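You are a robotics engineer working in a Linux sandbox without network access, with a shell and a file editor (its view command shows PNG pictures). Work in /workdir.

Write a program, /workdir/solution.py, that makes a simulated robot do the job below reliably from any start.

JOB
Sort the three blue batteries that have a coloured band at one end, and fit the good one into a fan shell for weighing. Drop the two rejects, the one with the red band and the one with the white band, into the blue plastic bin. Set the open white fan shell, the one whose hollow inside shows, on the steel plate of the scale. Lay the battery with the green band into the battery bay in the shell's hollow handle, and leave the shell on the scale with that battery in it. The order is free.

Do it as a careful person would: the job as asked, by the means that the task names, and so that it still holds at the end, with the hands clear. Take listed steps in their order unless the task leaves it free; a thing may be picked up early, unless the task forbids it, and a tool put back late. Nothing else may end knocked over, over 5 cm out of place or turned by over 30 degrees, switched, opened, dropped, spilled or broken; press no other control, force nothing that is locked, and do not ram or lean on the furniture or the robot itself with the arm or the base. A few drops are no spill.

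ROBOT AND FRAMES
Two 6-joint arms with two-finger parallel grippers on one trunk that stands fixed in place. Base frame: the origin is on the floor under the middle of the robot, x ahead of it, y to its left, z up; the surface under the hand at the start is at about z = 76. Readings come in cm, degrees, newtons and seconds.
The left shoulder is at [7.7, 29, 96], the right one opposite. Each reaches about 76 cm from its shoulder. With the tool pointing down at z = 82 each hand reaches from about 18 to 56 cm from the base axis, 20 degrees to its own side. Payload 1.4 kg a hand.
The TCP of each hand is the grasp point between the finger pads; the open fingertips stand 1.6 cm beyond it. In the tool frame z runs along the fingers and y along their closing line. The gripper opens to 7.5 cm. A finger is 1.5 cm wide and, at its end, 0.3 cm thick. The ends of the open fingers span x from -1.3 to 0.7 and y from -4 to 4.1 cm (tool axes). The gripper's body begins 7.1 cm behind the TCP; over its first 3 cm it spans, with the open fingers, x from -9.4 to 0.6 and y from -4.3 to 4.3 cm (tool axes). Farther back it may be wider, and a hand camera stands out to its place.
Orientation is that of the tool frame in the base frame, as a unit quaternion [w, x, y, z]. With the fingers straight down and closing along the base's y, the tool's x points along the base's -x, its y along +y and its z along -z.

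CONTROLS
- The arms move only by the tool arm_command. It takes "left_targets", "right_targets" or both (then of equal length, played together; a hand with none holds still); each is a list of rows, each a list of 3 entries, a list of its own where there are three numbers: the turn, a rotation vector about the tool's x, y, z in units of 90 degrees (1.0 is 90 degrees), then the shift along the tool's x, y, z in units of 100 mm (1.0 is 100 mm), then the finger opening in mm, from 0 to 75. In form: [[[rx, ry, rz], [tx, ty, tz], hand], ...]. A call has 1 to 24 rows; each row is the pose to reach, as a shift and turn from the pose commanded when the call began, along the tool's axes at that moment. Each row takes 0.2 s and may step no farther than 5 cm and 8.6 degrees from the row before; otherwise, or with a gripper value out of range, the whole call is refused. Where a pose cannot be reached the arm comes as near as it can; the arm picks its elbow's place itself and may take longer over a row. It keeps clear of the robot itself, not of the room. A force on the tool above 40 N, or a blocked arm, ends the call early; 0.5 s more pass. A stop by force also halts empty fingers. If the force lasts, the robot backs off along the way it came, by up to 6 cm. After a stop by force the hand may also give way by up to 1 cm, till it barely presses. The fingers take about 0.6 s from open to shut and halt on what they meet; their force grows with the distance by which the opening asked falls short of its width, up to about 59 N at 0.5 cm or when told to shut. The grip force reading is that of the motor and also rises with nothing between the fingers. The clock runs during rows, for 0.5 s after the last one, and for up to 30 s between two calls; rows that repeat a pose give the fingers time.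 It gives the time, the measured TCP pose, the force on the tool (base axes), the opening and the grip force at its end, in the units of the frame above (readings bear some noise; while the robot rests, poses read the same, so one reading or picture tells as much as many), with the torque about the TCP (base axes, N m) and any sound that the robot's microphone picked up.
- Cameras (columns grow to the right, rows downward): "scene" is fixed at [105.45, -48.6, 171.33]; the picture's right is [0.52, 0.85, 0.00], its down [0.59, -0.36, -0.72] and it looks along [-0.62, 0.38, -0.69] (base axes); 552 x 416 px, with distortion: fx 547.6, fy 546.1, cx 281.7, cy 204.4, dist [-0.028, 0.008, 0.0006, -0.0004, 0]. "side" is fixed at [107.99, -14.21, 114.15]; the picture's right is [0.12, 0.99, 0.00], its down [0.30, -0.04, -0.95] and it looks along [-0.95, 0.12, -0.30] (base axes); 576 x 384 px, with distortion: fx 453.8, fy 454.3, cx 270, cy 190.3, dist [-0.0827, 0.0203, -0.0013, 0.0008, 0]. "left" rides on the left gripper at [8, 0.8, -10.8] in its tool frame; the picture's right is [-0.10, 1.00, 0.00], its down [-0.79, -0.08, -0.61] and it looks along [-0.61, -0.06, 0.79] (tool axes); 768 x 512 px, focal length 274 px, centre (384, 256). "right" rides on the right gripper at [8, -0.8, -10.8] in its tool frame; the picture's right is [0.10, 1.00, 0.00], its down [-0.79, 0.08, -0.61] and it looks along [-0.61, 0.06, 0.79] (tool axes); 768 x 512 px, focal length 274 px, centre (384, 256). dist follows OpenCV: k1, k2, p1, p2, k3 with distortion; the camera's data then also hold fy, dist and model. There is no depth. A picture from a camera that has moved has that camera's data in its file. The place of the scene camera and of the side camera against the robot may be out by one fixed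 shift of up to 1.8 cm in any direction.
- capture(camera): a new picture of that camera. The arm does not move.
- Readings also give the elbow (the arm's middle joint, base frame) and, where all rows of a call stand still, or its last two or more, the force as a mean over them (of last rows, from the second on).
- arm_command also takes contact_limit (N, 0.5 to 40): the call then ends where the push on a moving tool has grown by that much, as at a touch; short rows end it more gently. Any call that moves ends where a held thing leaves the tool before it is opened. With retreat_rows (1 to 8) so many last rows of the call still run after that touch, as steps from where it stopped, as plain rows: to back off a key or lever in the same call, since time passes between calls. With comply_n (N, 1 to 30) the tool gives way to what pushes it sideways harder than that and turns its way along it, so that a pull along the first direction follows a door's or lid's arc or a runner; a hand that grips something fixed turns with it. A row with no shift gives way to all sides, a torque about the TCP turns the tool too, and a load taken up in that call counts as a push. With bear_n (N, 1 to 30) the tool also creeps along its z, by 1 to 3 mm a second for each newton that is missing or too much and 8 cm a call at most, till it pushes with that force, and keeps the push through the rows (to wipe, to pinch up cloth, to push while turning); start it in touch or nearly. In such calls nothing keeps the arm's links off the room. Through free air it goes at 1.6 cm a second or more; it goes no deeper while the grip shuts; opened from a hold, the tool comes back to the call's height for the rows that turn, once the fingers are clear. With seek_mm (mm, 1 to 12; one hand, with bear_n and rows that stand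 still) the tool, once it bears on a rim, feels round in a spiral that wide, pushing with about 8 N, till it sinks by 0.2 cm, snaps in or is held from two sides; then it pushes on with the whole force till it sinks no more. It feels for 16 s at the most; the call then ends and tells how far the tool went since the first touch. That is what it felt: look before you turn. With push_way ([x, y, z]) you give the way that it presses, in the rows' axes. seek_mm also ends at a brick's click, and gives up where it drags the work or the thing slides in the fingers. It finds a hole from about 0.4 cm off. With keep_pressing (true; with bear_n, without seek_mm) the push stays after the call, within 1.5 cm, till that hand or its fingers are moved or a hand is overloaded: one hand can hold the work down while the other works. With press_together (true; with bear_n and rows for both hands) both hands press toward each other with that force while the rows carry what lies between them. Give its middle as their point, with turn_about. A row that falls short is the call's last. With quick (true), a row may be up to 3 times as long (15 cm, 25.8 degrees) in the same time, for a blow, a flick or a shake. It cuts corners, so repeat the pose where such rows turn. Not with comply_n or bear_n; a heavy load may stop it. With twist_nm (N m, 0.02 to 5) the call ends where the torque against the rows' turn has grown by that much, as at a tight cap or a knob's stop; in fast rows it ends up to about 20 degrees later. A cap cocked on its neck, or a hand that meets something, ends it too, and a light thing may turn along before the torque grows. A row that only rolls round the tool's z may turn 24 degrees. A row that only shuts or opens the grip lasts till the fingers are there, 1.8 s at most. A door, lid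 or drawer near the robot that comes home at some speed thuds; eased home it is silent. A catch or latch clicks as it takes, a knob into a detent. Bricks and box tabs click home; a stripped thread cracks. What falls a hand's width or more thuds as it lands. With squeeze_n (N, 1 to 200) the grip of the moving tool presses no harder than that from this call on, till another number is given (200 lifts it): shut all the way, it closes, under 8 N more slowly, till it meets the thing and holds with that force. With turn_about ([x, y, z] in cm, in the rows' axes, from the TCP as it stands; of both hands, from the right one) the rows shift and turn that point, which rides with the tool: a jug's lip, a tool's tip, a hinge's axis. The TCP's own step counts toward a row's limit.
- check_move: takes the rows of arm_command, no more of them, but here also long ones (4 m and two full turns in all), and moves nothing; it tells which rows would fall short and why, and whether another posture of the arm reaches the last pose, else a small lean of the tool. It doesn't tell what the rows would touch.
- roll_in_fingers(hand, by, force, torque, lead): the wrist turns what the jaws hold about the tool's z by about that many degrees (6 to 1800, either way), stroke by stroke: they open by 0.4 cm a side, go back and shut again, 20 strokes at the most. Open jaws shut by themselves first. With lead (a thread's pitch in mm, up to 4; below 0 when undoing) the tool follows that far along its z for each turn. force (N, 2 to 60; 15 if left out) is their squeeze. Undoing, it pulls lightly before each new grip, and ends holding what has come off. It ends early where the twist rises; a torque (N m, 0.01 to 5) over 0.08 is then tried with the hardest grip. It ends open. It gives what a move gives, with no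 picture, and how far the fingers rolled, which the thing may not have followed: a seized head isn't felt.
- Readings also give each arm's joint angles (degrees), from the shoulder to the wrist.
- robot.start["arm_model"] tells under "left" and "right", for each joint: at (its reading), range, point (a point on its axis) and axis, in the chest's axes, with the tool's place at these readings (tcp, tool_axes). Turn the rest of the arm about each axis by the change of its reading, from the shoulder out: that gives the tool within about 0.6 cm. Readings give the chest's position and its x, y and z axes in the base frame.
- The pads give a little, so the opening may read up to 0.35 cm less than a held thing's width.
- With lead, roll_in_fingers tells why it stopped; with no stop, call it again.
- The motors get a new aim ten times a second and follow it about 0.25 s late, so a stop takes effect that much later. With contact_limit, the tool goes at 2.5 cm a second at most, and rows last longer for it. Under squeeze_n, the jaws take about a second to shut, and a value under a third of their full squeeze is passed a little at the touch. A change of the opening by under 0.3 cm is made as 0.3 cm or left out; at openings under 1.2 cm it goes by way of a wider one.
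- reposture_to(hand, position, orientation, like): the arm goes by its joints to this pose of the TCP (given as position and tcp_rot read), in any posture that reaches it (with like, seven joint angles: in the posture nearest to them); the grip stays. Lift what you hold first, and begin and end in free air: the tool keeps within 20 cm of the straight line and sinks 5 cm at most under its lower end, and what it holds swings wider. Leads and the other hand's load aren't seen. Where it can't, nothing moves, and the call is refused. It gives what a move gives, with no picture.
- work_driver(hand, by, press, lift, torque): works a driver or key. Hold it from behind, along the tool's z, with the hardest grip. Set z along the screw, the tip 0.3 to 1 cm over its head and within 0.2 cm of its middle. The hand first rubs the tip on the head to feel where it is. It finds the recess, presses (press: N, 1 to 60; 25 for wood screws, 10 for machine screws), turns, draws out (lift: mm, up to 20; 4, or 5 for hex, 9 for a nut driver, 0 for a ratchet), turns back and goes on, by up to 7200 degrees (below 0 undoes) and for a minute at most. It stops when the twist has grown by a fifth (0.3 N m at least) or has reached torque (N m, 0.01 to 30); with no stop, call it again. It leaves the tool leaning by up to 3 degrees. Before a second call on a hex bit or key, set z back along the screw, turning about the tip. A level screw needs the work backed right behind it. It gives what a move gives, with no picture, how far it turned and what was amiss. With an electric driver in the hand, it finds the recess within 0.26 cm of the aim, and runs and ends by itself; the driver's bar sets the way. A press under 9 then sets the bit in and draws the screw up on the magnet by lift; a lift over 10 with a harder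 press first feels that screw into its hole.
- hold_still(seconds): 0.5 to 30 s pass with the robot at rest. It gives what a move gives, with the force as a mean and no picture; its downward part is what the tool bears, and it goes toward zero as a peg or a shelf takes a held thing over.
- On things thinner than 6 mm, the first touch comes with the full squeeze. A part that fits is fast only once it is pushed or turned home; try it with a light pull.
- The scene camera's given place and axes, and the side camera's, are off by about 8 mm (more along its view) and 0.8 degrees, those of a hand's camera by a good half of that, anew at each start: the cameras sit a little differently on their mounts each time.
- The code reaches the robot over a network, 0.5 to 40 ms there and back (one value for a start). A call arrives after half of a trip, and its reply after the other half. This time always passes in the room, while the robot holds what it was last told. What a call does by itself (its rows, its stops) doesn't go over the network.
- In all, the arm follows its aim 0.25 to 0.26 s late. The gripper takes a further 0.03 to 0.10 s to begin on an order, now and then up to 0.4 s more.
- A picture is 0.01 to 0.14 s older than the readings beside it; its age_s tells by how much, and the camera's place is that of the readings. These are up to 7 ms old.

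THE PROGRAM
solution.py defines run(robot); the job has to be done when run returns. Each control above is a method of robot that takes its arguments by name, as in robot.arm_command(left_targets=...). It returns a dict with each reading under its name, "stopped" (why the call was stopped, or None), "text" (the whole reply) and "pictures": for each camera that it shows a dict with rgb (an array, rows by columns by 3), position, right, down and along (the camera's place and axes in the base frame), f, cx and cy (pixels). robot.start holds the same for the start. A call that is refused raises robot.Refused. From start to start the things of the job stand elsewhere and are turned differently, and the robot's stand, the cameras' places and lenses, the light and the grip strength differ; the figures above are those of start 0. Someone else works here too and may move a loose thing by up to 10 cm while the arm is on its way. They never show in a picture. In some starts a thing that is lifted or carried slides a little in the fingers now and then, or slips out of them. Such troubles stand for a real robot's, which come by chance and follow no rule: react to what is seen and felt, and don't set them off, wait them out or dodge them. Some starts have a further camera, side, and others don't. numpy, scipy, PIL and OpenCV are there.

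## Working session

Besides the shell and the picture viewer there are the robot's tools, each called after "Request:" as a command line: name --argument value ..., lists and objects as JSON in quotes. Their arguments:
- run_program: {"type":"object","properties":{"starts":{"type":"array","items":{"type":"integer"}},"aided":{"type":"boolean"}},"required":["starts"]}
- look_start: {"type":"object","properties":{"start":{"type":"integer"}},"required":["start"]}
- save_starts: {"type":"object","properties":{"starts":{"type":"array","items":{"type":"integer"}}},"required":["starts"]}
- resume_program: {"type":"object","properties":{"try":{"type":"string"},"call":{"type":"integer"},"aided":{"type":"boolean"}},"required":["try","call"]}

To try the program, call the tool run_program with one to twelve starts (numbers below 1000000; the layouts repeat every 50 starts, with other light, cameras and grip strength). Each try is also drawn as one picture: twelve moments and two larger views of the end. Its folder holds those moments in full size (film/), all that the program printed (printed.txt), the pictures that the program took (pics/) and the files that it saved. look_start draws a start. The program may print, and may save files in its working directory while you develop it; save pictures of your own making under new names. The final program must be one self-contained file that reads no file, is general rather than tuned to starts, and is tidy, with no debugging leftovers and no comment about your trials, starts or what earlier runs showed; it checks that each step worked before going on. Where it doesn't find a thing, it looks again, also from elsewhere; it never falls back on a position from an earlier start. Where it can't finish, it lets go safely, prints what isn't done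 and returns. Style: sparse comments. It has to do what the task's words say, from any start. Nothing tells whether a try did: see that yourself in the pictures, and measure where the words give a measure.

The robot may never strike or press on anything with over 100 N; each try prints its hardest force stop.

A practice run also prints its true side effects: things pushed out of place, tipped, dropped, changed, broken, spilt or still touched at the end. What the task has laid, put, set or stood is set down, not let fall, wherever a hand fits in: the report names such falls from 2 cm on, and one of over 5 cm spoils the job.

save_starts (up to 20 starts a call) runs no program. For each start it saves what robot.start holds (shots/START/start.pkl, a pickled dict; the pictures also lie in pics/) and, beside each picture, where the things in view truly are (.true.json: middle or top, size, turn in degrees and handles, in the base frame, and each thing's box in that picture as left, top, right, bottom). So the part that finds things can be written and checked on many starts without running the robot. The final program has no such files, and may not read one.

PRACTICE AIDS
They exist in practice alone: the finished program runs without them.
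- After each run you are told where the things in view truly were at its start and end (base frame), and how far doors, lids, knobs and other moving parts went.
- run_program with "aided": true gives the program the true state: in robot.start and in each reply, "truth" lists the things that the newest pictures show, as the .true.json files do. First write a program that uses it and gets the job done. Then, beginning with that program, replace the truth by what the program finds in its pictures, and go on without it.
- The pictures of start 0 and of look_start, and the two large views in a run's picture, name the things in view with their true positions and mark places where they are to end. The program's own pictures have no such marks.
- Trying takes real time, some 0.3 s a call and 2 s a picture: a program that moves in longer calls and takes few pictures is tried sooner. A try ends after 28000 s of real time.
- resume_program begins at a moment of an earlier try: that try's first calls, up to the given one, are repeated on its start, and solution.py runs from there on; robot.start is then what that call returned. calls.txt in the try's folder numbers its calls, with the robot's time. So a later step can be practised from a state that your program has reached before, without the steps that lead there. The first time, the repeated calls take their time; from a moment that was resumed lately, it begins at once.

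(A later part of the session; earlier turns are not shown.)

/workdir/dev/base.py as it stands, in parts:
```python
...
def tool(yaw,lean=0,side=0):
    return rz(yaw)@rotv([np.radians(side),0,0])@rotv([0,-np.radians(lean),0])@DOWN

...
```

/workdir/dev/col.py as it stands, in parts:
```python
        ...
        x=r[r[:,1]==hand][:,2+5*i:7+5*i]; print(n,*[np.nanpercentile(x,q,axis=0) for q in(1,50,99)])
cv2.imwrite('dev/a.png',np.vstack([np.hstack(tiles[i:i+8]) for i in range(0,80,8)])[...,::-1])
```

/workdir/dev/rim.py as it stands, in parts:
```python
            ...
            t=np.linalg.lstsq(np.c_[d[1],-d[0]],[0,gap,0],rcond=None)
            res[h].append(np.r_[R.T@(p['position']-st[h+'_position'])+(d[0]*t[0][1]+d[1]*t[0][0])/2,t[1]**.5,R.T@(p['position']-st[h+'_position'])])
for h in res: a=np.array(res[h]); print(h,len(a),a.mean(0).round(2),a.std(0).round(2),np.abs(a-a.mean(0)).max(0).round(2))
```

```bash
cd /workdir
cat > dev/p1_see.py <<'E'
"""Bin the two rejected batteries, set the fan shell on the scale and lay the good battery in it.

Lengths are in cm and angles in degrees; a pose is a 4 x 4 matrix in the base frame.
"""
from itertools import product

import cv2
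import numpy as np
from scipy.ndimage import gaussian_filter1d, map_coordinates
from scipy.spatial.transform import Rotation

TABLE = 76.0
BENCH = (14.0, 76.0, -48.0, 48.0)
COLOURS = ("red", "white", "green")

# Battery: origin in its middle, x toward the lead.
RADIUS, HALF_LENGTH, BAND = 0.9, 3.4, (-3.1, -2.05)

# Shell: origin under its middle, x toward the head.
HUB = np.array([6.96, 0.56, 2.6])
RIM_WIRE_SIDE = np.array([(-9.4, -0.17, 1.77), (-8.5, 0.55, 1.86), (-7.5, 1.21, 1.97), (-6.0, 1.96, 2.14),
                          (-5.0, 2.29, 2.25), (-4.0, 2.49, 2.31), (-2.5, 2.64, 2.36), (-1.0, 2.77, 2.4),
                          (1.5, 2.99, 2.48), (3.7, 3.11, 2.53)])
RIM_PLAIN_SIDE = np.array([(-0.4, -1.65, 2.39), (-2.5, -1.44, 2.33), (-4.0, -1.31, 2.28), (-5.0, -1.32, 2.22),
                           (-6.0, -1.45, 2.11), (-7.5, -1.91, 1.94), (-8.5, -2.35, 1.85), (-9.4, -2.86, 1.75)])
COVER_EDGE = np.array([(3.83, 3.0, 2.6), (3.44, 0.5, 2.6), (3.06, -0.5, 2.6), (2.1, -1.05, 2.6), (0.8, -1.39, 2.6)])
BAY = np.array([-0.8, 0.6, 1.1])
RAIL_TOP = 1.18

# Scale: x away from the display. Bin: x along its length.
SCALE_SIZE, PAN_MIDDLE = np.array([22.0, 17.0, 1.8]), 1.8
BIN_SIZE = np.array([16.6, 12.2, 6.6])

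# Finger cross-sections in the tool frame: z, x from, x to, thickness.
FINGER = [(1.6, -0.4, 0.7, 0.3), (-1.2, -2.5, 0.6, 0.65), (-6.3, -6.3, 0.5, 2.5), (-7.1, -6.8, 0.5, 2.7)]
FINGERTIP = np.array([0.7, 0.0, 1.5])


def turn(x=0.0, y=0.0, z=0.0):
    return Rotation.from_rotvec([x, y, z], degrees=True).as_matrix()


def turn_between(a, b):
    return Rotation.from_matrix(a[:3, :3].T @ b[:3, :3]).as_rotvec(degrees=True)


def pose(position=(0, 0, 0), axes=None):
    matrix = np.eye(4)
    matrix[:3, 3] = position
    if axes is not None:
        matrix[:3, :3] = axes
    return matrix


def flat(x, y, z, yaw):
    return pose((x, y, z), turn(z=yaw))


def raised(frame, height):
    return pose((0, 0, height)) @ frame


def apply(frame, points):
    return np.asarray(points, float) @ frame[:3, :3].T + frame[:3, 3]


def inverse(frame):
    return np.linalg.inv(frame)


def yaw_of(frame):
    return np.degrees(np.arctan2(frame[1, 0], frame[0, 0]))


def wrap(angle):
    return (angle + 180) % 360 - 180


def apart(a, b):
    return np.linalg.norm(a[:2, 3] - b[:2, 3])


def arc(centre, radius, start, end, count):
    angles = np.radians(np.linspace(start, end, count))
    return np.asarray(centre) + radius * np.column_stack([np.cos(angles), np.sin(angles), 0 * angles])


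def rounded_box(length, width, radius, z):
    corners = [(1, 1), (-1, 1), (-1, -1), (1, -1)]
    return np.vstack([arc((a * (length / 2 - radius), b * (width / 2 - radius), z), radius, 90 * i, 90 * i + 90, 4)
                      for i, (a, b) in enumerate(corners)])


def grid(xs, ys):
    return np.array(list(product(xs, ys)), float)


def finger_section(section, gap, side):
    z, x0, x1, thickness = section
    return np.array([(x, side * (gap / 2 + y), z) for x in (x0, x1) for y in (0, thickness)])


class View:
    """One picture with its camera and its colour maps."""

    def __init__(self, picture, camera=None, tool=None, gap=None):
        self.camera = camera_pose(picture) if camera is None else camera
        self.tool = tool
        self.focal = np.array([picture["f"], picture.get("fy", picture["f"])])
        self.centre = np.array([picture["cx"], picture["cy"]])
        self.distortion = list(picture.get("dist", (0, 0)))[:2]
        rgb = cv2.GaussianBlur(picture["rgb"].astype(np.float32) / 255, (0, 0), 0.7)
        hue, saturation, value = cv2.split(cv2.cvtColor(rgb, cv2.COLOR_RGB2HSV))
        mat = (hue > 155) & (hue < 188) & (saturation > 0.4) & (value > 0.15)
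        if mat.sum() > 2000:
            _, green, blue = np.median(rgb[mat], axis=0)
            rgb = rgb * np.float32([0.45 / green, 0.45 / green, 0.41 / blue])
        hue, saturation, value = cv2.split(cv2.cvtColor(rgb, cv2.COLOR_RGB2HSV))
        red, green, blue = cv2.split(rgb)
        self.value = value
        self.brightness = rgb.min(axis=2)
        self.blueness = (blue - green) / (blue + green + 0.05)
        self.greyness = np.minimum((red - green) / (red + green + 0.05), 0) + 1
        vivid = (saturation > 0.45) & (value > 0.15)
        self.masks = {
            "blue": vivid & (hue > 190) & (hue < 217),
            "bin": vivid & (hue > 214) & (hue < 250),
            "red": vivid & ((hue < 18) | (hue > 335)),
            "green": (saturation > 0.35) & (value > 0.22) & (hue > 95) & (hue < 153),
            "white": (saturation < 0.33) & (value > 0.45),
            "grey": saturation < 0.33,
            "mat": (saturation > 0.35) & (hue > 150) & (hue < 190),
        }
        self.hidden = np.zeros(value.shape, np.uint8)
        if tool is not None:
            self.hidden[365:] = 1
            for side, (a, b) in product((-1, 1), zip(FINGER, FINGER[1:])):
                self.hide(apply(tool, np.vstack([finger_section(a, gap, side), finger_section(b, gap, side)])))

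    def hide(self, points):
        outline = cv2.convexHull(np.rint(self.project(points)).astype(np.int32))
        cv2.fillConvexPoly(self.hidden, outline, 1)
        cv2.polylines(self.hidden, [outline], True, 1, 5)

    def project(self, points):
        local = apply(inverse(self.camera), points)
        xy = local[..., :2] / np.maximum(local[..., 2:], 0.5)
        r2 = np.minimum((xy ** 2).sum(axis=-1, keepdims=True), 2)
        return self.centre + self.focal * xy * (1 + self.distortion[0] * r2 + self.distortion[1] * r2 ** 2)

    def sample(self, image, pixels, outside=0.0):
        return map_coordinates(np.asarray(image, np.float32), [pixels[..., 1], pixels[..., 0]], order=1, cval=outside)

    def visible(self, pixels):
        return self.sample(self.hidden, pixels, outside=1) < 0.01

    def pixels_per_cm(self, point):
        return self.focal[0] / max(apply(inverse(self.camera), point)[2], 1)


def camera_pose(picture):
    axes = np.column_stack([picture["right"], picture["down"], picture["along"]])
    return pose(picture["position"], Rotation.from_matrix(axes).as_matrix())


class Plan:
    """A view redrawn from straight above at one height, for trying shapes at many places and turns."""

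    def __init__(self, view, z, step):
        self.view, self.z, self.step = view, z, step
        self.xs, self.ys = np.arange(*BENCH[:2], step), np.arange(*BENCH[2:], step)
        x, y = np.meshgrid(self.xs, self.ys, indexing="ij")
        self.pixels = view.project(np.dstack([x, y, np.full_like(x, z)]))
        self.seen = view.visible(self.pixels)

    def map(self, image):
        return self.view.sample(image, self.pixels) * self.seen

    def under(self, image, cells, yaws, shape):
        """Values of a map under a shape, indexed by cell, yaw and point of the shape."""
        turned = np.array([np.asarray(shape)[:, :2] @ turn(z=yaw)[:2, :2].T for yaw in yaws])
        offsets = np.rint(turned / self.step).astype(np.int32)
        pad = np.abs(offsets).max()
        padded = np.pad(image, pad)
        stride = np.array([padded.shape[1], 1], np.int32)
        return padded.ravel()[((cells + pad) @ stride)[:, None, None] + offsets @ stride]

    def peaks(self, score, cells, yaws, least, spacing, count):
        """The best (x, y, yaw, score), no two nearer than spacing."""
        found, best = [], score.max(axis=1)
        while len(found) < count and len(best) and best.max() > least:
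            i = best.argmax()
            found.append((self.xs[cells[i, 0]], self.ys[cells[i, 1]], yaws[score[i].argmax()], best[i]))
            best[np.linalg.norm(cells - cells[i], axis=1) * self.step < spacing] = -1
        return found


def along_line(line, spacing=0.3):
    """Edge points of a level polyline that has the bright side on its left: place, tangent, way to the dark side."""
    lengths = np.r_[0, np.cumsum(np.linalg.norm(np.diff(line, axis=0), axis=1))]
    stations = np.linspace(0, lengths[-1], max(2, int(lengths[-1] / spacing) + 1))
    points = np.column_stack([np.interp(stations, lengths, column) for column in line.T])
    tangents = np.diff(points, axis=0)
    return np.stack([(points[1:] + points[:-1]) / 2, tangents, np.cross(tangents, (0, 0, 1))], axis=1)


def shell_edges():
    lines = [RIM_WIRE_SIDE, COVER_EDGE, RIM_PLAIN_SIDE,
             np.vstack([(0.2, -1.85, 2.6), arc(HUB, 2.8, -90, 90, 19), (4.0, 3.28, 2.6)])]
    for start in (15, 105, 195, 285):
        vent = np.vstack([arc(HUB, 1.53, start + 60, start, 5), arc(HUB, 0.63, start, start + 60, 3)])
        lines.append(np.vstack([vent, vent[:1]]))
    return np.vstack([along_line(line) for line in lines])


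SHELL_EDGES = shell_edges()


def battery_edges(view, frame):
    """The borders of the blue sleeve as this view sees them."""
    eye = apply(inverse(frame), view.camera[:3, 3])
    facing, limb = np.arctan2(eye[2], eye[1]), np.arccos(RADIUS / max(np.hypot(eye[1], eye[2]), 1))
    axis = np.array([1.0, 0, 0])
    radial = lambda angle: np.array([0, np.cos(angle), np.sin(angle)])
    edges = [(x * axis + RADIUS * radial(a), axis, radial(a))
             for a in (facing - limb, facing + limb) for x in np.linspace(BAND[1] + 0.25, HALF_LENGTH - 0.4, 14)]
    end_shows = eye[0] > HALF_LENGTH
    for a in facing + np.linspace(-0.9, 0.9, 9):
        edges.append((BAND[1] * axis + RADIUS * radial(a), radial(a + np.pi / 2), -axis))
        edges.append(((HALF_LENGTH - 0.03) * axis + (RADIUS - 0.03) * radial(a + np.pi * end_shows),
                      radial(a + np.pi / 2), axis))
    return np.array(edges)


def silhouette_edges(corners):
    """Edge finder for a convex body."""
    def edges(view, frame):
        order = cv2.convexHull(view.project(apply(frame, corners)).astype(np.float32), returnPoints=False).ravel()
        found = along_line(corners[np.r_[order, order[0]]], 0.6)
        found[:, 2] = found[:, 0] - corners.mean(axis=0)
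        return found
    return edges


SCALE_CORNERS = np.vstack([rounded_box(22, 17, 2, 1.8), rounded_box(21.6, 16.6, 2, 1.3)])
BIN_CORNERS = np.vstack([rounded_box(16.2, 12.2, 1, 6.6), rounded_box(16.2, 12.2, 1, 6.1), rounded_box(13.4, 9.6, 1, 0)])

# For each kind of thing: the map that falls off at its edges, the least step there, and its edge finder.
MODELS = {
    "battery": ("blueness", 0.025, battery_edges),
    "shell": ("brightness", 0.025, lambda view, frame: SHELL_EDGES),
    "scale": ("greyness", 0.04, silhouette_edges(SCALE_CORNERS)),
    "bin": ("blueness", 0.04, silhouette_edges(BIN_CORNERS)),
}


def fit_edges(view, kind, place, spread, reach):
    """Fit the parameters of place(), which have this spread about zero, to the edges in the picture.

    Returns them with the share of the model in view and the share of that which lies on an edge.
    """
    feature, least, edges = MODELS[kind]
    spread = np.asarray(spread, float)
    x = np.zeros(len(spread))
    for share in (1, 1, 0.6, 0.35, 0.2, 0, 0):
        frame = place(x)
        points, tangents, outward = edges(view, frame).transpose(1, 0, 2)
        pixels = view.project(apply(frame, points))
        normals = (view.project(apply(frame, points + 0.05 * tangents)) - pixels)[:, ::-1] * (1, -1)
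        normals /= np.linalg.norm(normals, axis=1, keepdims=True) + 1e-9
        away = view.project(apply(frame, points + 0.05 * outward)) - pixels
        normals *= np.sign((normals * away).sum(axis=1, keepdims=True))
        span = max(share * reach * view.pixels_per_cm(frame[:3, 3]), 3)
        steps = np.arange(-span - 2, span + 2.01, 0.25)
        probes = pixels[:, None] + steps[:, None] * normals[:, None]
        fall = -4 * gaussian_filter1d(view.sample(getattr(view, feature), probes), 2.5, axis=1, order=1, mode="nearest")
        clear = view.visible(probes)
        fall[cv2.dilate((~clear).astype(np.uint8), np.ones((1, 13))) > 0] = 0
        best = (fall * np.exp(-0.5 * (steps / span) ** 2)).argmax(axis=1)
        seen = clear[:, len(steps) // 2]
        hit = seen & (fall[np.arange(len(best)), best] > least)
        offsets = steps[best][hit]
        if hit.sum() < 8:
            return x, seen.mean(), 0.0
        slopes = np.column_stack([
            ((view.project(apply(place(x + 1e-3 * step), points[hit])) - pixels[hit]) * normals[hit]).sum(axis=1) * 1e3
            for step in np.eye(len(x))])
        change = np.zeros(len(x))
        for scale in (span, span / 2, span / 3, span / 3):
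            weights = 1 / (1 + ((offsets - slopes @ change) / scale) ** 2) ** 2 / (span / 2.5) ** 2
            change = np.linalg.solve(slopes.T @ (weights[:, None] * slopes) + np.diag(spread ** -2),
                                     slopes.T @ (weights * offsets) - x / spread ** 2)
        x = x + change
    return x, seen.mean(), (np.abs(offsets) < 1.5).sum() / seen.sum()


class Sighting:
    """A thing lying level, fitted together with the tilt and height error of the camera."""

    def __init__(self, view, kind, guess, reach=0.9, height_spread=0.4):
        pivot = pose((guess if view.tool is None else view.tool)[:3, 3])
        tilt_spread = 0.8 if view.tool is None else 3.0
        level = lambda x: pose(guess[:3, 3] + x[:3], turn(z=yaw_of(guess) + x[3]))
        place = lambda x: pivot @ pose(axes=turn(x[4], x[5])) @ inverse(pivot) @ level(x)
        x, self.shown, self.support = fit_edges(view, kind, place, (3, 3, height_spread, 20, tilt_spread, tilt_spread), reach)
        self.pose, self.as_seen, self.tilt = level(x), place(x), turn(x[4], x[5])
        self.view = view

    def good(self, shown=0.6, support=0.6):
        return self.shown >= shown and self.support >= support


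def find_batteries(view, z=TABLE, in_bin=False):
    """Rough poses, by colour, of the blue bodies that have a band at one end."""
    plan = Plan(view, z + 1.5, 0.25)
    blue = plan.map(view.masks["blue"] | (view.masks["bin"] & in_bin))
    cells, yaws = np.argwhere(cv2.blur(blue, (3, 3)) > 0.4), np.arange(0, 360, 10)
    mean = lambda image, shape: plan.under(image, cells, yaws, shape).mean(axis=2)
    body = mean(blue, grid((-1.5, -0.5, 0.5, 1.5, 2.6), (-0.4, 0, 0.4)))
    if not in_bin:
        body -= 0.7 * mean(blue, grid((-1, 1, 2.5), (-2.3, 2.3)))
    candidates = []
    for colour in COLOURS:
        band = plan.map(view.masks[colour])
        score = mean(band, grid((-2.8, -2.4), (-0.45, 0, 0.45)))
        score -= 0.8 * mean(band, [(-4.4, -0.8), (-4.4, 0.8), (-2.6, -2), (-2.6, 2), (-3.8, -1.8), (-3.8, 1.8)])
        candidates += [(peak, colour) for peak in plan.peaks(np.maximum(body, 0) * score, cells, yaws, 0.42, 3, 2)]
    found = {}
    for (x, y, yaw, _), colour in sorted(candidates, key=lambda candidate: -candidate[0][3]):
        guess = flat(x, y, z + RADIUS, yaw)
        if colour not in found and all(apart(guess, other) > 1.5 for other in found.values()):
            found[colour] = guess
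    return found


def find_shell(view, z=TABLE):
    """Rough poses of a white head with dark vents that has a handle."""
    plan = Plan(view, z + 2.5, 0.2)
    bright = cv2.GaussianBlur(plan.map(view.brightness), (0, 0), 0.8)
    cells = np.argwhere(cv2.blur(plan.map(view.masks["white"]), (15, 15)) > 0.3)
    ring = np.sort(plan.under(bright, cells, [0], arc((0, 0, 0), 2.1, 0, 330, 12)), axis=2)[..., 2]
    vents = plan.under(bright, cells, [0], arc((0, 0, 0), 1.1, 0, 345, 24)).mean(axis=2)
    body = plan.map(~(view.masks["mat"] | view.masks["green"]) & (view.brightness > 0.12))
    middle = np.array([(-8.6, -0.9), (-7.5, -0.3), (-6, 0.3), (-4, 0.6), (-2, 0.6), (0, 0.6), (2, 0.6)]) - HUB[:2]
    inside = np.vstack([middle - (0, 1.1), middle, middle + (0, 1.1)])
    outside = np.vstack([middle - (0, 3.2), middle + (0, 3.2)])
    hollow = np.array([(3.1, 2.3), (2.9, 1.3), (2.8, 0.3), (2.3, -0.5)]) - HUB[:2]
    yaws, guesses = np.arange(0, 360, 3), []
    for x, y, _, _ in plan.peaks((ring - vents) / (ring + 0.2), cells, [0], 0.1, 3, 3):
        cell = np.rint((np.array([[x, y]]) - BENCH[::2]) / plan.step).astype(int)
        mean = lambda image, shape: plan.under(image, cell, yaws, shape).mean(axis=2)[0]
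        cover = mean(bright, hollow + (1.4, 0))
        score = 2 * mean(body, inside) - 0.7 * mean(body, outside) + (cover - mean(bright, hollow)) / (cover + 0.1)
        guesses.append(flat(x, y, z, yaws[gaussian_filter1d(score, 1, mode="wrap").argmax()]) @ pose((-HUB[0], -HUB[1], 0)))
    return guesses


def find_box(view, mask, size, height, yaws):
    """Rough poses of a rectangle of one colour that stands on the mat."""
    plan = Plan(view, TABLE + height, 1.0)
    colour, mat = plan.map(view.masks[mask]), plan.map(view.masks["mat"])
    cells = np.argwhere(cv2.blur(colour, (7, 7)) > 0.35)
    inside = grid(np.linspace(-1, 1, 7), np.linspace(-1, 1, 5)) * (size[:2] / 2 - 1)
    around = along_line(rounded_box(size[0] + 3, size[1] + 3, 2, 0)[np.r_[0:16, 0]], 3)[:, 0]
    score = plan.under(colour, cells, yaws, inside).mean(axis=2) + 0.6 * plan.under(mat, cells, yaws, around).mean(axis=2)
    return [flat(x, y, TABLE, yaw) for x, y, yaw, _ in plan.peaks(score, cells, yaws, 0.85, 8, 2)]


def find_post(views):
    """Where a tall dark column stands beyond the hands, or None."""
    spots = grid(np.arange(44, 80), np.arange(-50, 60))
    columns = np.array([np.column_stack([spots, np.full(len(spots), z)]) for z in np.arange(TABLE + 3, TABLE + 36, 2)])
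    light, witnesses = np.zeros(len(spots)), np.zeros(len(spots))
    for view in views:
        pixels = view.project(columns)
        seen = view.visible(pixels)
        light += (seen & (view.sample(view.value, pixels) > 0.27)).sum(axis=0) / np.maximum(seen.sum(axis=0), 4)
        witnesses += seen.sum(axis=0) >= 4
    dark = (witnesses >= 2) & (light < 0.15)
    return spots[dark] if dark.any() else None


def fingertips_seen(view, gap):
    """The middle between the open fingertips in the camera's frame, or None where they do not stand out."""
    rays = []
    for side in (-1, 1):
        u, v = np.rint(view.project(apply(view.tool, FINGERTIP + (0, side * (gap / 2 + 0.15), 0)))).astype(int)
        window = cv2.resize(view.value[v - 30:v + 50, u - 32:u + 32], None, fx=4, fy=4)
        finger = np.percentile(window[-20:], 25)
        level = finger + 0.1
        for _ in range(2):
            _, labels = cv2.connectedComponents((window < level).astype(np.uint8))
            rows, columns = np.nonzero(labels == np.bincount(labels[-1], minlength=2)[1:].argmax() + 1)
            if len(rows) == 0 or rows.min() < 20:
                return None
            top, middle = rows.min(), columns[rows < rows.min() + 12].mean()
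            behind = window[top - 14:top - 8, max(int(middle) - 20, 0):int(middle) + 20]
            if behind.min() < finger + 0.12 or not 30 < (rows == top + 60).sum() < 80:
                return None
            level = (finger + np.median(behind)) / 2
        rays.append(np.r_[(np.array([u - 32 + (middle - 1.5) / 4, v - 30 + (top - 1.5) / 4]) - view.centre) / view.focal, 1])
    across = view.camera[:3, :3].T @ view.tool[:3, 1] * (gap + 0.3)
    depths, misfit = np.linalg.lstsq(np.column_stack([-rays[0], rays[1]]), across, rcond=None)[:2]
    return (depths[0] * rays[0] + depths[1] * rays[1]) / 2 if misfit[0] < 0.03 else None
E
cat > dev/evalsee.py <<'E'
import sys,time,json,pickle; sys.path.insert(0,'dev')
from p1_see import *
np.set_printoptions(suppress=True,precision=2,linewidth=170)
def tcp(o,h): q=o[h+'_tcp_rot']; return pose(o[h+'_position'],Rotation.from_quat(q[1:]+q[:1]).as_matrix())
def views(s):
    st=pickle.load(open(f'shots/{s}/start.pkl','rb')); V={}; tips={}
    for c,p in st['pictures'].items():
        if c in('left','right'):
            T=tcp(st,c); g=st[c+'_finger_gap']; v=View(p,None,T,g); t=fingertips_seen(v,g)
            if t is not None:
                sh=apply(T,FINGERTIP)-apply(v.camera,t); tips[c]=T[:3,:3].T@sh; v=View(p,pose(sh)@v.camera,T,g)
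            V[c]=v
        else: V[c]=View(p)
    th={t['name']:t for t in json.load(open(f'shots/{s}/pics/000_scene.true.json'))['things']}
    return V,th,tips
def draw(v,items):
    im=np.clip(np.dstack([v.value]*3)*300,0,255).astype('uint8'); im[v.hidden>0,0]=120
    for kind,F in items:
        for u in v.project(apply(F,MODELS[kind][2](v,F)[:,0])): cv2.circle(im,tuple(np.rint(u).astype(int)),0,(0,0,255),1)
    return im
if __name__=='__main__':
    rows=[];TP=[];t0=time.time()
    for s in range(int(sys.argv[1]),int(sys.argv[2])):
        V,th,tips=views(s); TP+=list(tips.values())
        for c,v in V.items():
            out=[]
            for col,g in find_batteries(v).items(): out.append((col+'-ringed battery',Sighting(v,'battery',g),0,360))
            for g in find_shell(v): out.append(('fan shell',Sighting(v,'shell',g),0,360))
            for g in find_box(v,'grey',SCALE_SIZE,1.8,np.arange(-85,90,5)): out.append(('bench scale',Sighting(v,'scale',g,2),90,180))
            for g in find_box(v,'bin',BIN_SIZE,4,np.arange(0,180,10)): out.append(('parts bin',Sighting(v,'bin',g,3),90,180))
            for n,S,off,per in out:
                t=th[n]; rows.append((s,c,n,np.linalg.norm(S.pose[:2,3]-t['centre'][:2]),(yaw_of(S.pose)-t['yaw']-off+per/2)%per-per/2,S.shown,S.support))
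        P=find_post(list(V.values()))
        if '-p' in sys.argv: print(s,None if P is None else (len(P),P.min(0)-th['bench scale']['centre'][:2],P.max(0)-th['bench scale']['centre'][:2]))
    print('time',time.time()-t0,'tips',len(TP),np.mean(TP,0),np.median(TP,0),np.std(TP,0),np.abs(TP).max(0))
    pickle.dump(rows,open('dev/rows.pkl','wb'))
    for n in sorted({r[2] for r in rows}):
        for cams in(('scene',),('side',),('left','right')):
            R=[r for r in rows if r[2]==n and r[1] in cams]; ok=[r for r in R if r[3]<6 and abs(r[4])<20]; bad=[r for r in R if r not in ok]
            g=[r for r in ok if r[5]>=.6 and r[6]>=.6]
            print(n[:9],cams[0],'ok',len(ok),'good',len(g),'err',np.percentile([r[3] for r in g] or [0],[50,95]),'yaw',np.percentile([abs(r[4]) for r in g] or [0],[50,95]),'supp',np.percentile([r[6] for r in ok] or [0],[5,50]),'bad',len(bad),[(r[0],r[1][0],round(r[3]),round(r[4]),round(r[5],2),round(r[6],2)) for r in bad if r[6]>.5 and r[5]>.5][:5])
E
cat > dev/np_repr.py <<'E'
import numpy as np; np.set_printoptions(legacy='1.25')
E
sed -i "s/^np.set_printoptions(suppress=True,precision=2,linewidth=170)/np.set_printoptions(suppress=True,precision=2,linewidth=170,legacy='1.25')/" dev/evalsee.py; rm dev/np_repr.py; python3 dev/evalsee.py 0 40 -p
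```

```text
0 (72, array([13., 46.]), array([27., 86.]))
1 (96, array([20., 28.]), array([38., 62.]))
2 (74, array([19., 39.]), array([38., 59.]))
3 (5, array([22., 49.]), array([24., 52.]))
4 (143, array([21., 38.]), array([38., 81.]))
5 (19, array([18., 55.]), array([25., 60.]))
6 (11, array([26., 46.]), array([38., 52.]))
7 (24, array([ 18., -23.]), array([29., 86.]))
8 (49, array([17., 53.]), array([27., 81.]))
9 (64, array([16., 41.]), array([25., 63.]))
10 (194, array([17., 52.]), array([37., 86.]))
11 (73, array([19., 39.]), array([41., 71.]))
12 (13, array([26., 43.]), array([37., 80.]))
13 (192, array([ 19., -28.]), array([32., 81.]))
14 (40, array([17., 56.]), array([26., 82.]))
15 (84, array([20., 11.]), array([43., 52.]))
16 (117, array([17., 44.]), array([38., 86.]))
17 (21, array([17., 54.]), array([22., 59.]))
18 (12, array([20., 48.]), array([27., 85.]))
19 (52, array([19., 55.]), array([36., 73.]))
20 (64, array([ 19., -21.]), array([43., 81.]))
21 (89, array([11., 51.]), array([23., 76.]))
22 (36, array([16., 53.]), array([22., 64.]))
23 (37, array([16., 53.]), array([24., 60.]))
24 (97, array([16., 36.]), array([40., 63.]))
25 (1, array([25., 48.]), array([25., 48.]))
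26 (33, array([17., 50.]), array([21., 60.]))
27 (88, array([17., 48.]), array([30., 84.]))
28 (11, array([37., 57.]), array([41., 59.]))
29 (69, array([ 20., -22.]), array([38., 86.]))
30 (45, array([22., 63.]), array([26., 80.]))
31 (45, array([15., 51.]), array([31., 64.]))
32 (1, array([23., 50.]), array([23., 50.]))
33 (127, array([15., 35.]), array([43., 81.]))
34 (147, array([19.,  9.]), array([43., 64.]))
35 (1, array([23., 54.]), array([23., 54.]))
36 (34, array([18., 54.]), array([27., 58.]))
37 (14, array([ 18., -23.]), array([33., 62.]))
38 (1, array([24., 55.]), array([24., 55.]))
39 (39, array([16., 55.]), array([25., 60.]))
time 29.109434366226196 tips 12 [ 0.58 -0.   -0.21] [ 0.49  0.06 -0.02] [0.59 0.35 0.69] [2.2  0.94 2.33]
bench sca scene ok 77 good 46 err [1.77 3.69] yaw [0.28 0.9 ] supp [0.41 0.93] bad 3 []
bench sca side ok 74 good 43 err [1.26 2.05] yaw [0.32 0.85] supp [0.41 0.78] bad 6 []
bench sca left ok 108 good 73 err [0.99 2.44] yaw [1.62 3.85] supp [0.43 0.98] bad 50 [(9, 'l', 7, -84, 0.82, 0.78), (11, 'l', 11, -83, 1.0, 0.7), (11, 'l', 9, -86, 0.95, 0.69), (17, 'l', 29, -90, 0.63, 0.54)]
fan shell scene ok 44 good 40 err [1.58 3.29] yaw [1.1  2.36] supp [0.34 0.8 ] bad 27 []
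fan shell side ok 38 good 38 err [1.25 2.16] yaw [1.16 3.55] supp [0.67 0.76] bad 18 []
fan shell left ok 34 good 29 err [1.57 3.97] yaw [1.92 7.98] supp [0.39 0.79] bad 151 []
green-rin scene ok 40 good 40 err [1.68 3.55] yaw [0.76 2.69] supp [0.91 0.99] bad 0 []
green-rin side ok 26 good 26 err [1.37 2.65] yaw [1.25 5.43] supp [0.84 0.96] bad 1 [(13, 's', 31, 174, 1.0, 0.63)]
green-rin left ok 69 good 68 err [1.38 2.86] yaw [1.92 5.47] supp [0.79 0.98] bad 2 [(1, 'l', 7, -4, 1.0, 0.93)]
parts bin scene ok 55 good 44 err [1.89 3.95] yaw [0.75 3.07] supp [0.34 0.87] bad 25 [(2, 's', 2, 89, 1.0, 0.55), (13, 's', 8, 89, 1.0, 0.59), (39, 's', 3, -89, 1.0, 0.51)]
parts bin side ok 54 good 51 err [1.51 3.62] yaw [0.6  4.19] supp [0.59 0.88] bad 26 [(9, 's', 1, -66, 1.0, 0.53), (9, 's', 3, -70, 1.0, 0.5), (10, 's', 1, -64, 1.0, 0.56), (17, 's', 1, 89, 1.0, 0.53), (18, 's', 1, -70, 1.0, 0.54)]
parts bin left ok 57 good 51 err [2.4  4.52] yaw [1.53 4.61] supp [0.47 0.85] bad 65 [(0, 'l', 7, -89, 1.0, 0.65), (1, 'r', 14, 85, 1.0, 0.54), (2, 'r', 7, 77, 1.0, 0.57), (3, 'r', 6, 81, 1.0, 0.54), (4, 'l', 4, -89, 0.78, 0.51)]
red-ringe scene ok 38 good 38 err [1.8  4.23] yaw [1.33 5.42] supp [0.91 1.  ] bad 0 []
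red-ringe side ok 24 good 24 err [1.4  2.78] yaw [1.76 5.38] supp [0.7 1. ] bad 3 []
red-ringe left ok 72 good 70 err [1.82 3.54] yaw [2.31 5.11] supp [0.83 1.  ] bad 1 [(9, 'l', 19, 23, 1.0, 0.8)]
white-rin scene ok 40 good 39 err [1.68 4.61] yaw [1.25 4.01] supp [0.8  0.99] bad 0 []
white-rin side ok 38 good 38 err [1.41 3.22] yaw [1.23 6.37] supp [0.84 0.96] bad 1 [(1, 's', 13, 116, 1.0, 0.96)]
white-rin left ok 79 good 79 err [1.31 3.17] yaw [2.18 5.44] supp [0.74 0.98] bad 0 []
```

```bash
cd /workdir; cat > dev/ov.py <<'E'
import sys; sys.path.insert(0,'dev')
from evalsee import *
def over(rgb,v,items,sc=2,box=None):
    im=cv2.resize(rgb[...,::-1],None,fx=sc,fy=sc,interpolation=cv2.INTER_CUBIC); im=(255*(im/255.)**.75).astype('uint8')
    cs,_=cv2.findContours(cv2.resize(v.hidden,None,fx=sc,fy=sc,interpolation=cv2.INTER_NEAREST),cv2.RETR_LIST,cv2.CHAIN_APPROX_NONE); cv2.drawContours(im,cs,-1,(255,0,255),1)
    for kind,F,lab in items:
        for u in v.project(apply(F,MODELS[kind][2](v,F)[:,0])): cv2.circle(im,tuple(np.rint(u*sc+(sc-1)/2).astype(int)),1,(0,255,255) if kind!='shell' else (0,0,255),-1)
        cv2.putText(im,lab,tuple(np.rint(v.project(F[:3,3])*sc).astype(int)),0,.45,(0,128,255),1)
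    if box: im=im[box[1]*sc:box[3]*sc,box[0]*sc:box[2]*sc]
    return im
if __name__=='__main__':
  ims=[]
  for s,c in((16,'right'),(6,'left'),(12,'left')):
    V,th,tips=views(s); v=V[c]; out=[]
    for col,g in find_batteries(v).items(): out.append(('battery',Sighting(v,'battery',g)))
    for g in find_shell(v): out.append(('shell',Sighting(v,'shell',g)))
    for g in find_box(v,'grey',SCALE_SIZE,1.8,np.arange(-85,90,5)): out.append(('scale',Sighting(v,'scale',g,2)))
    for g in find_box(v,'bin',BIN_SIZE,4,np.arange(0,180,10)): out.append(('bin',Sighting(v,'bin',g,3)))
    ims.append(over(pickle.load(open(f'shots/{s}/start.pkl','rb'))['pictures'][c]['rgb'],v,[(k,S.as_seen,'%.2f/%.2f'%(S.shown,S.support)) for k,S in out if S.support>.5],2,(0,40,768,330)))
  cv2.imwrite('dev/a.png',np.vstack(ims))
E
python3 dev/ov.py
```

```text
(no output)
```

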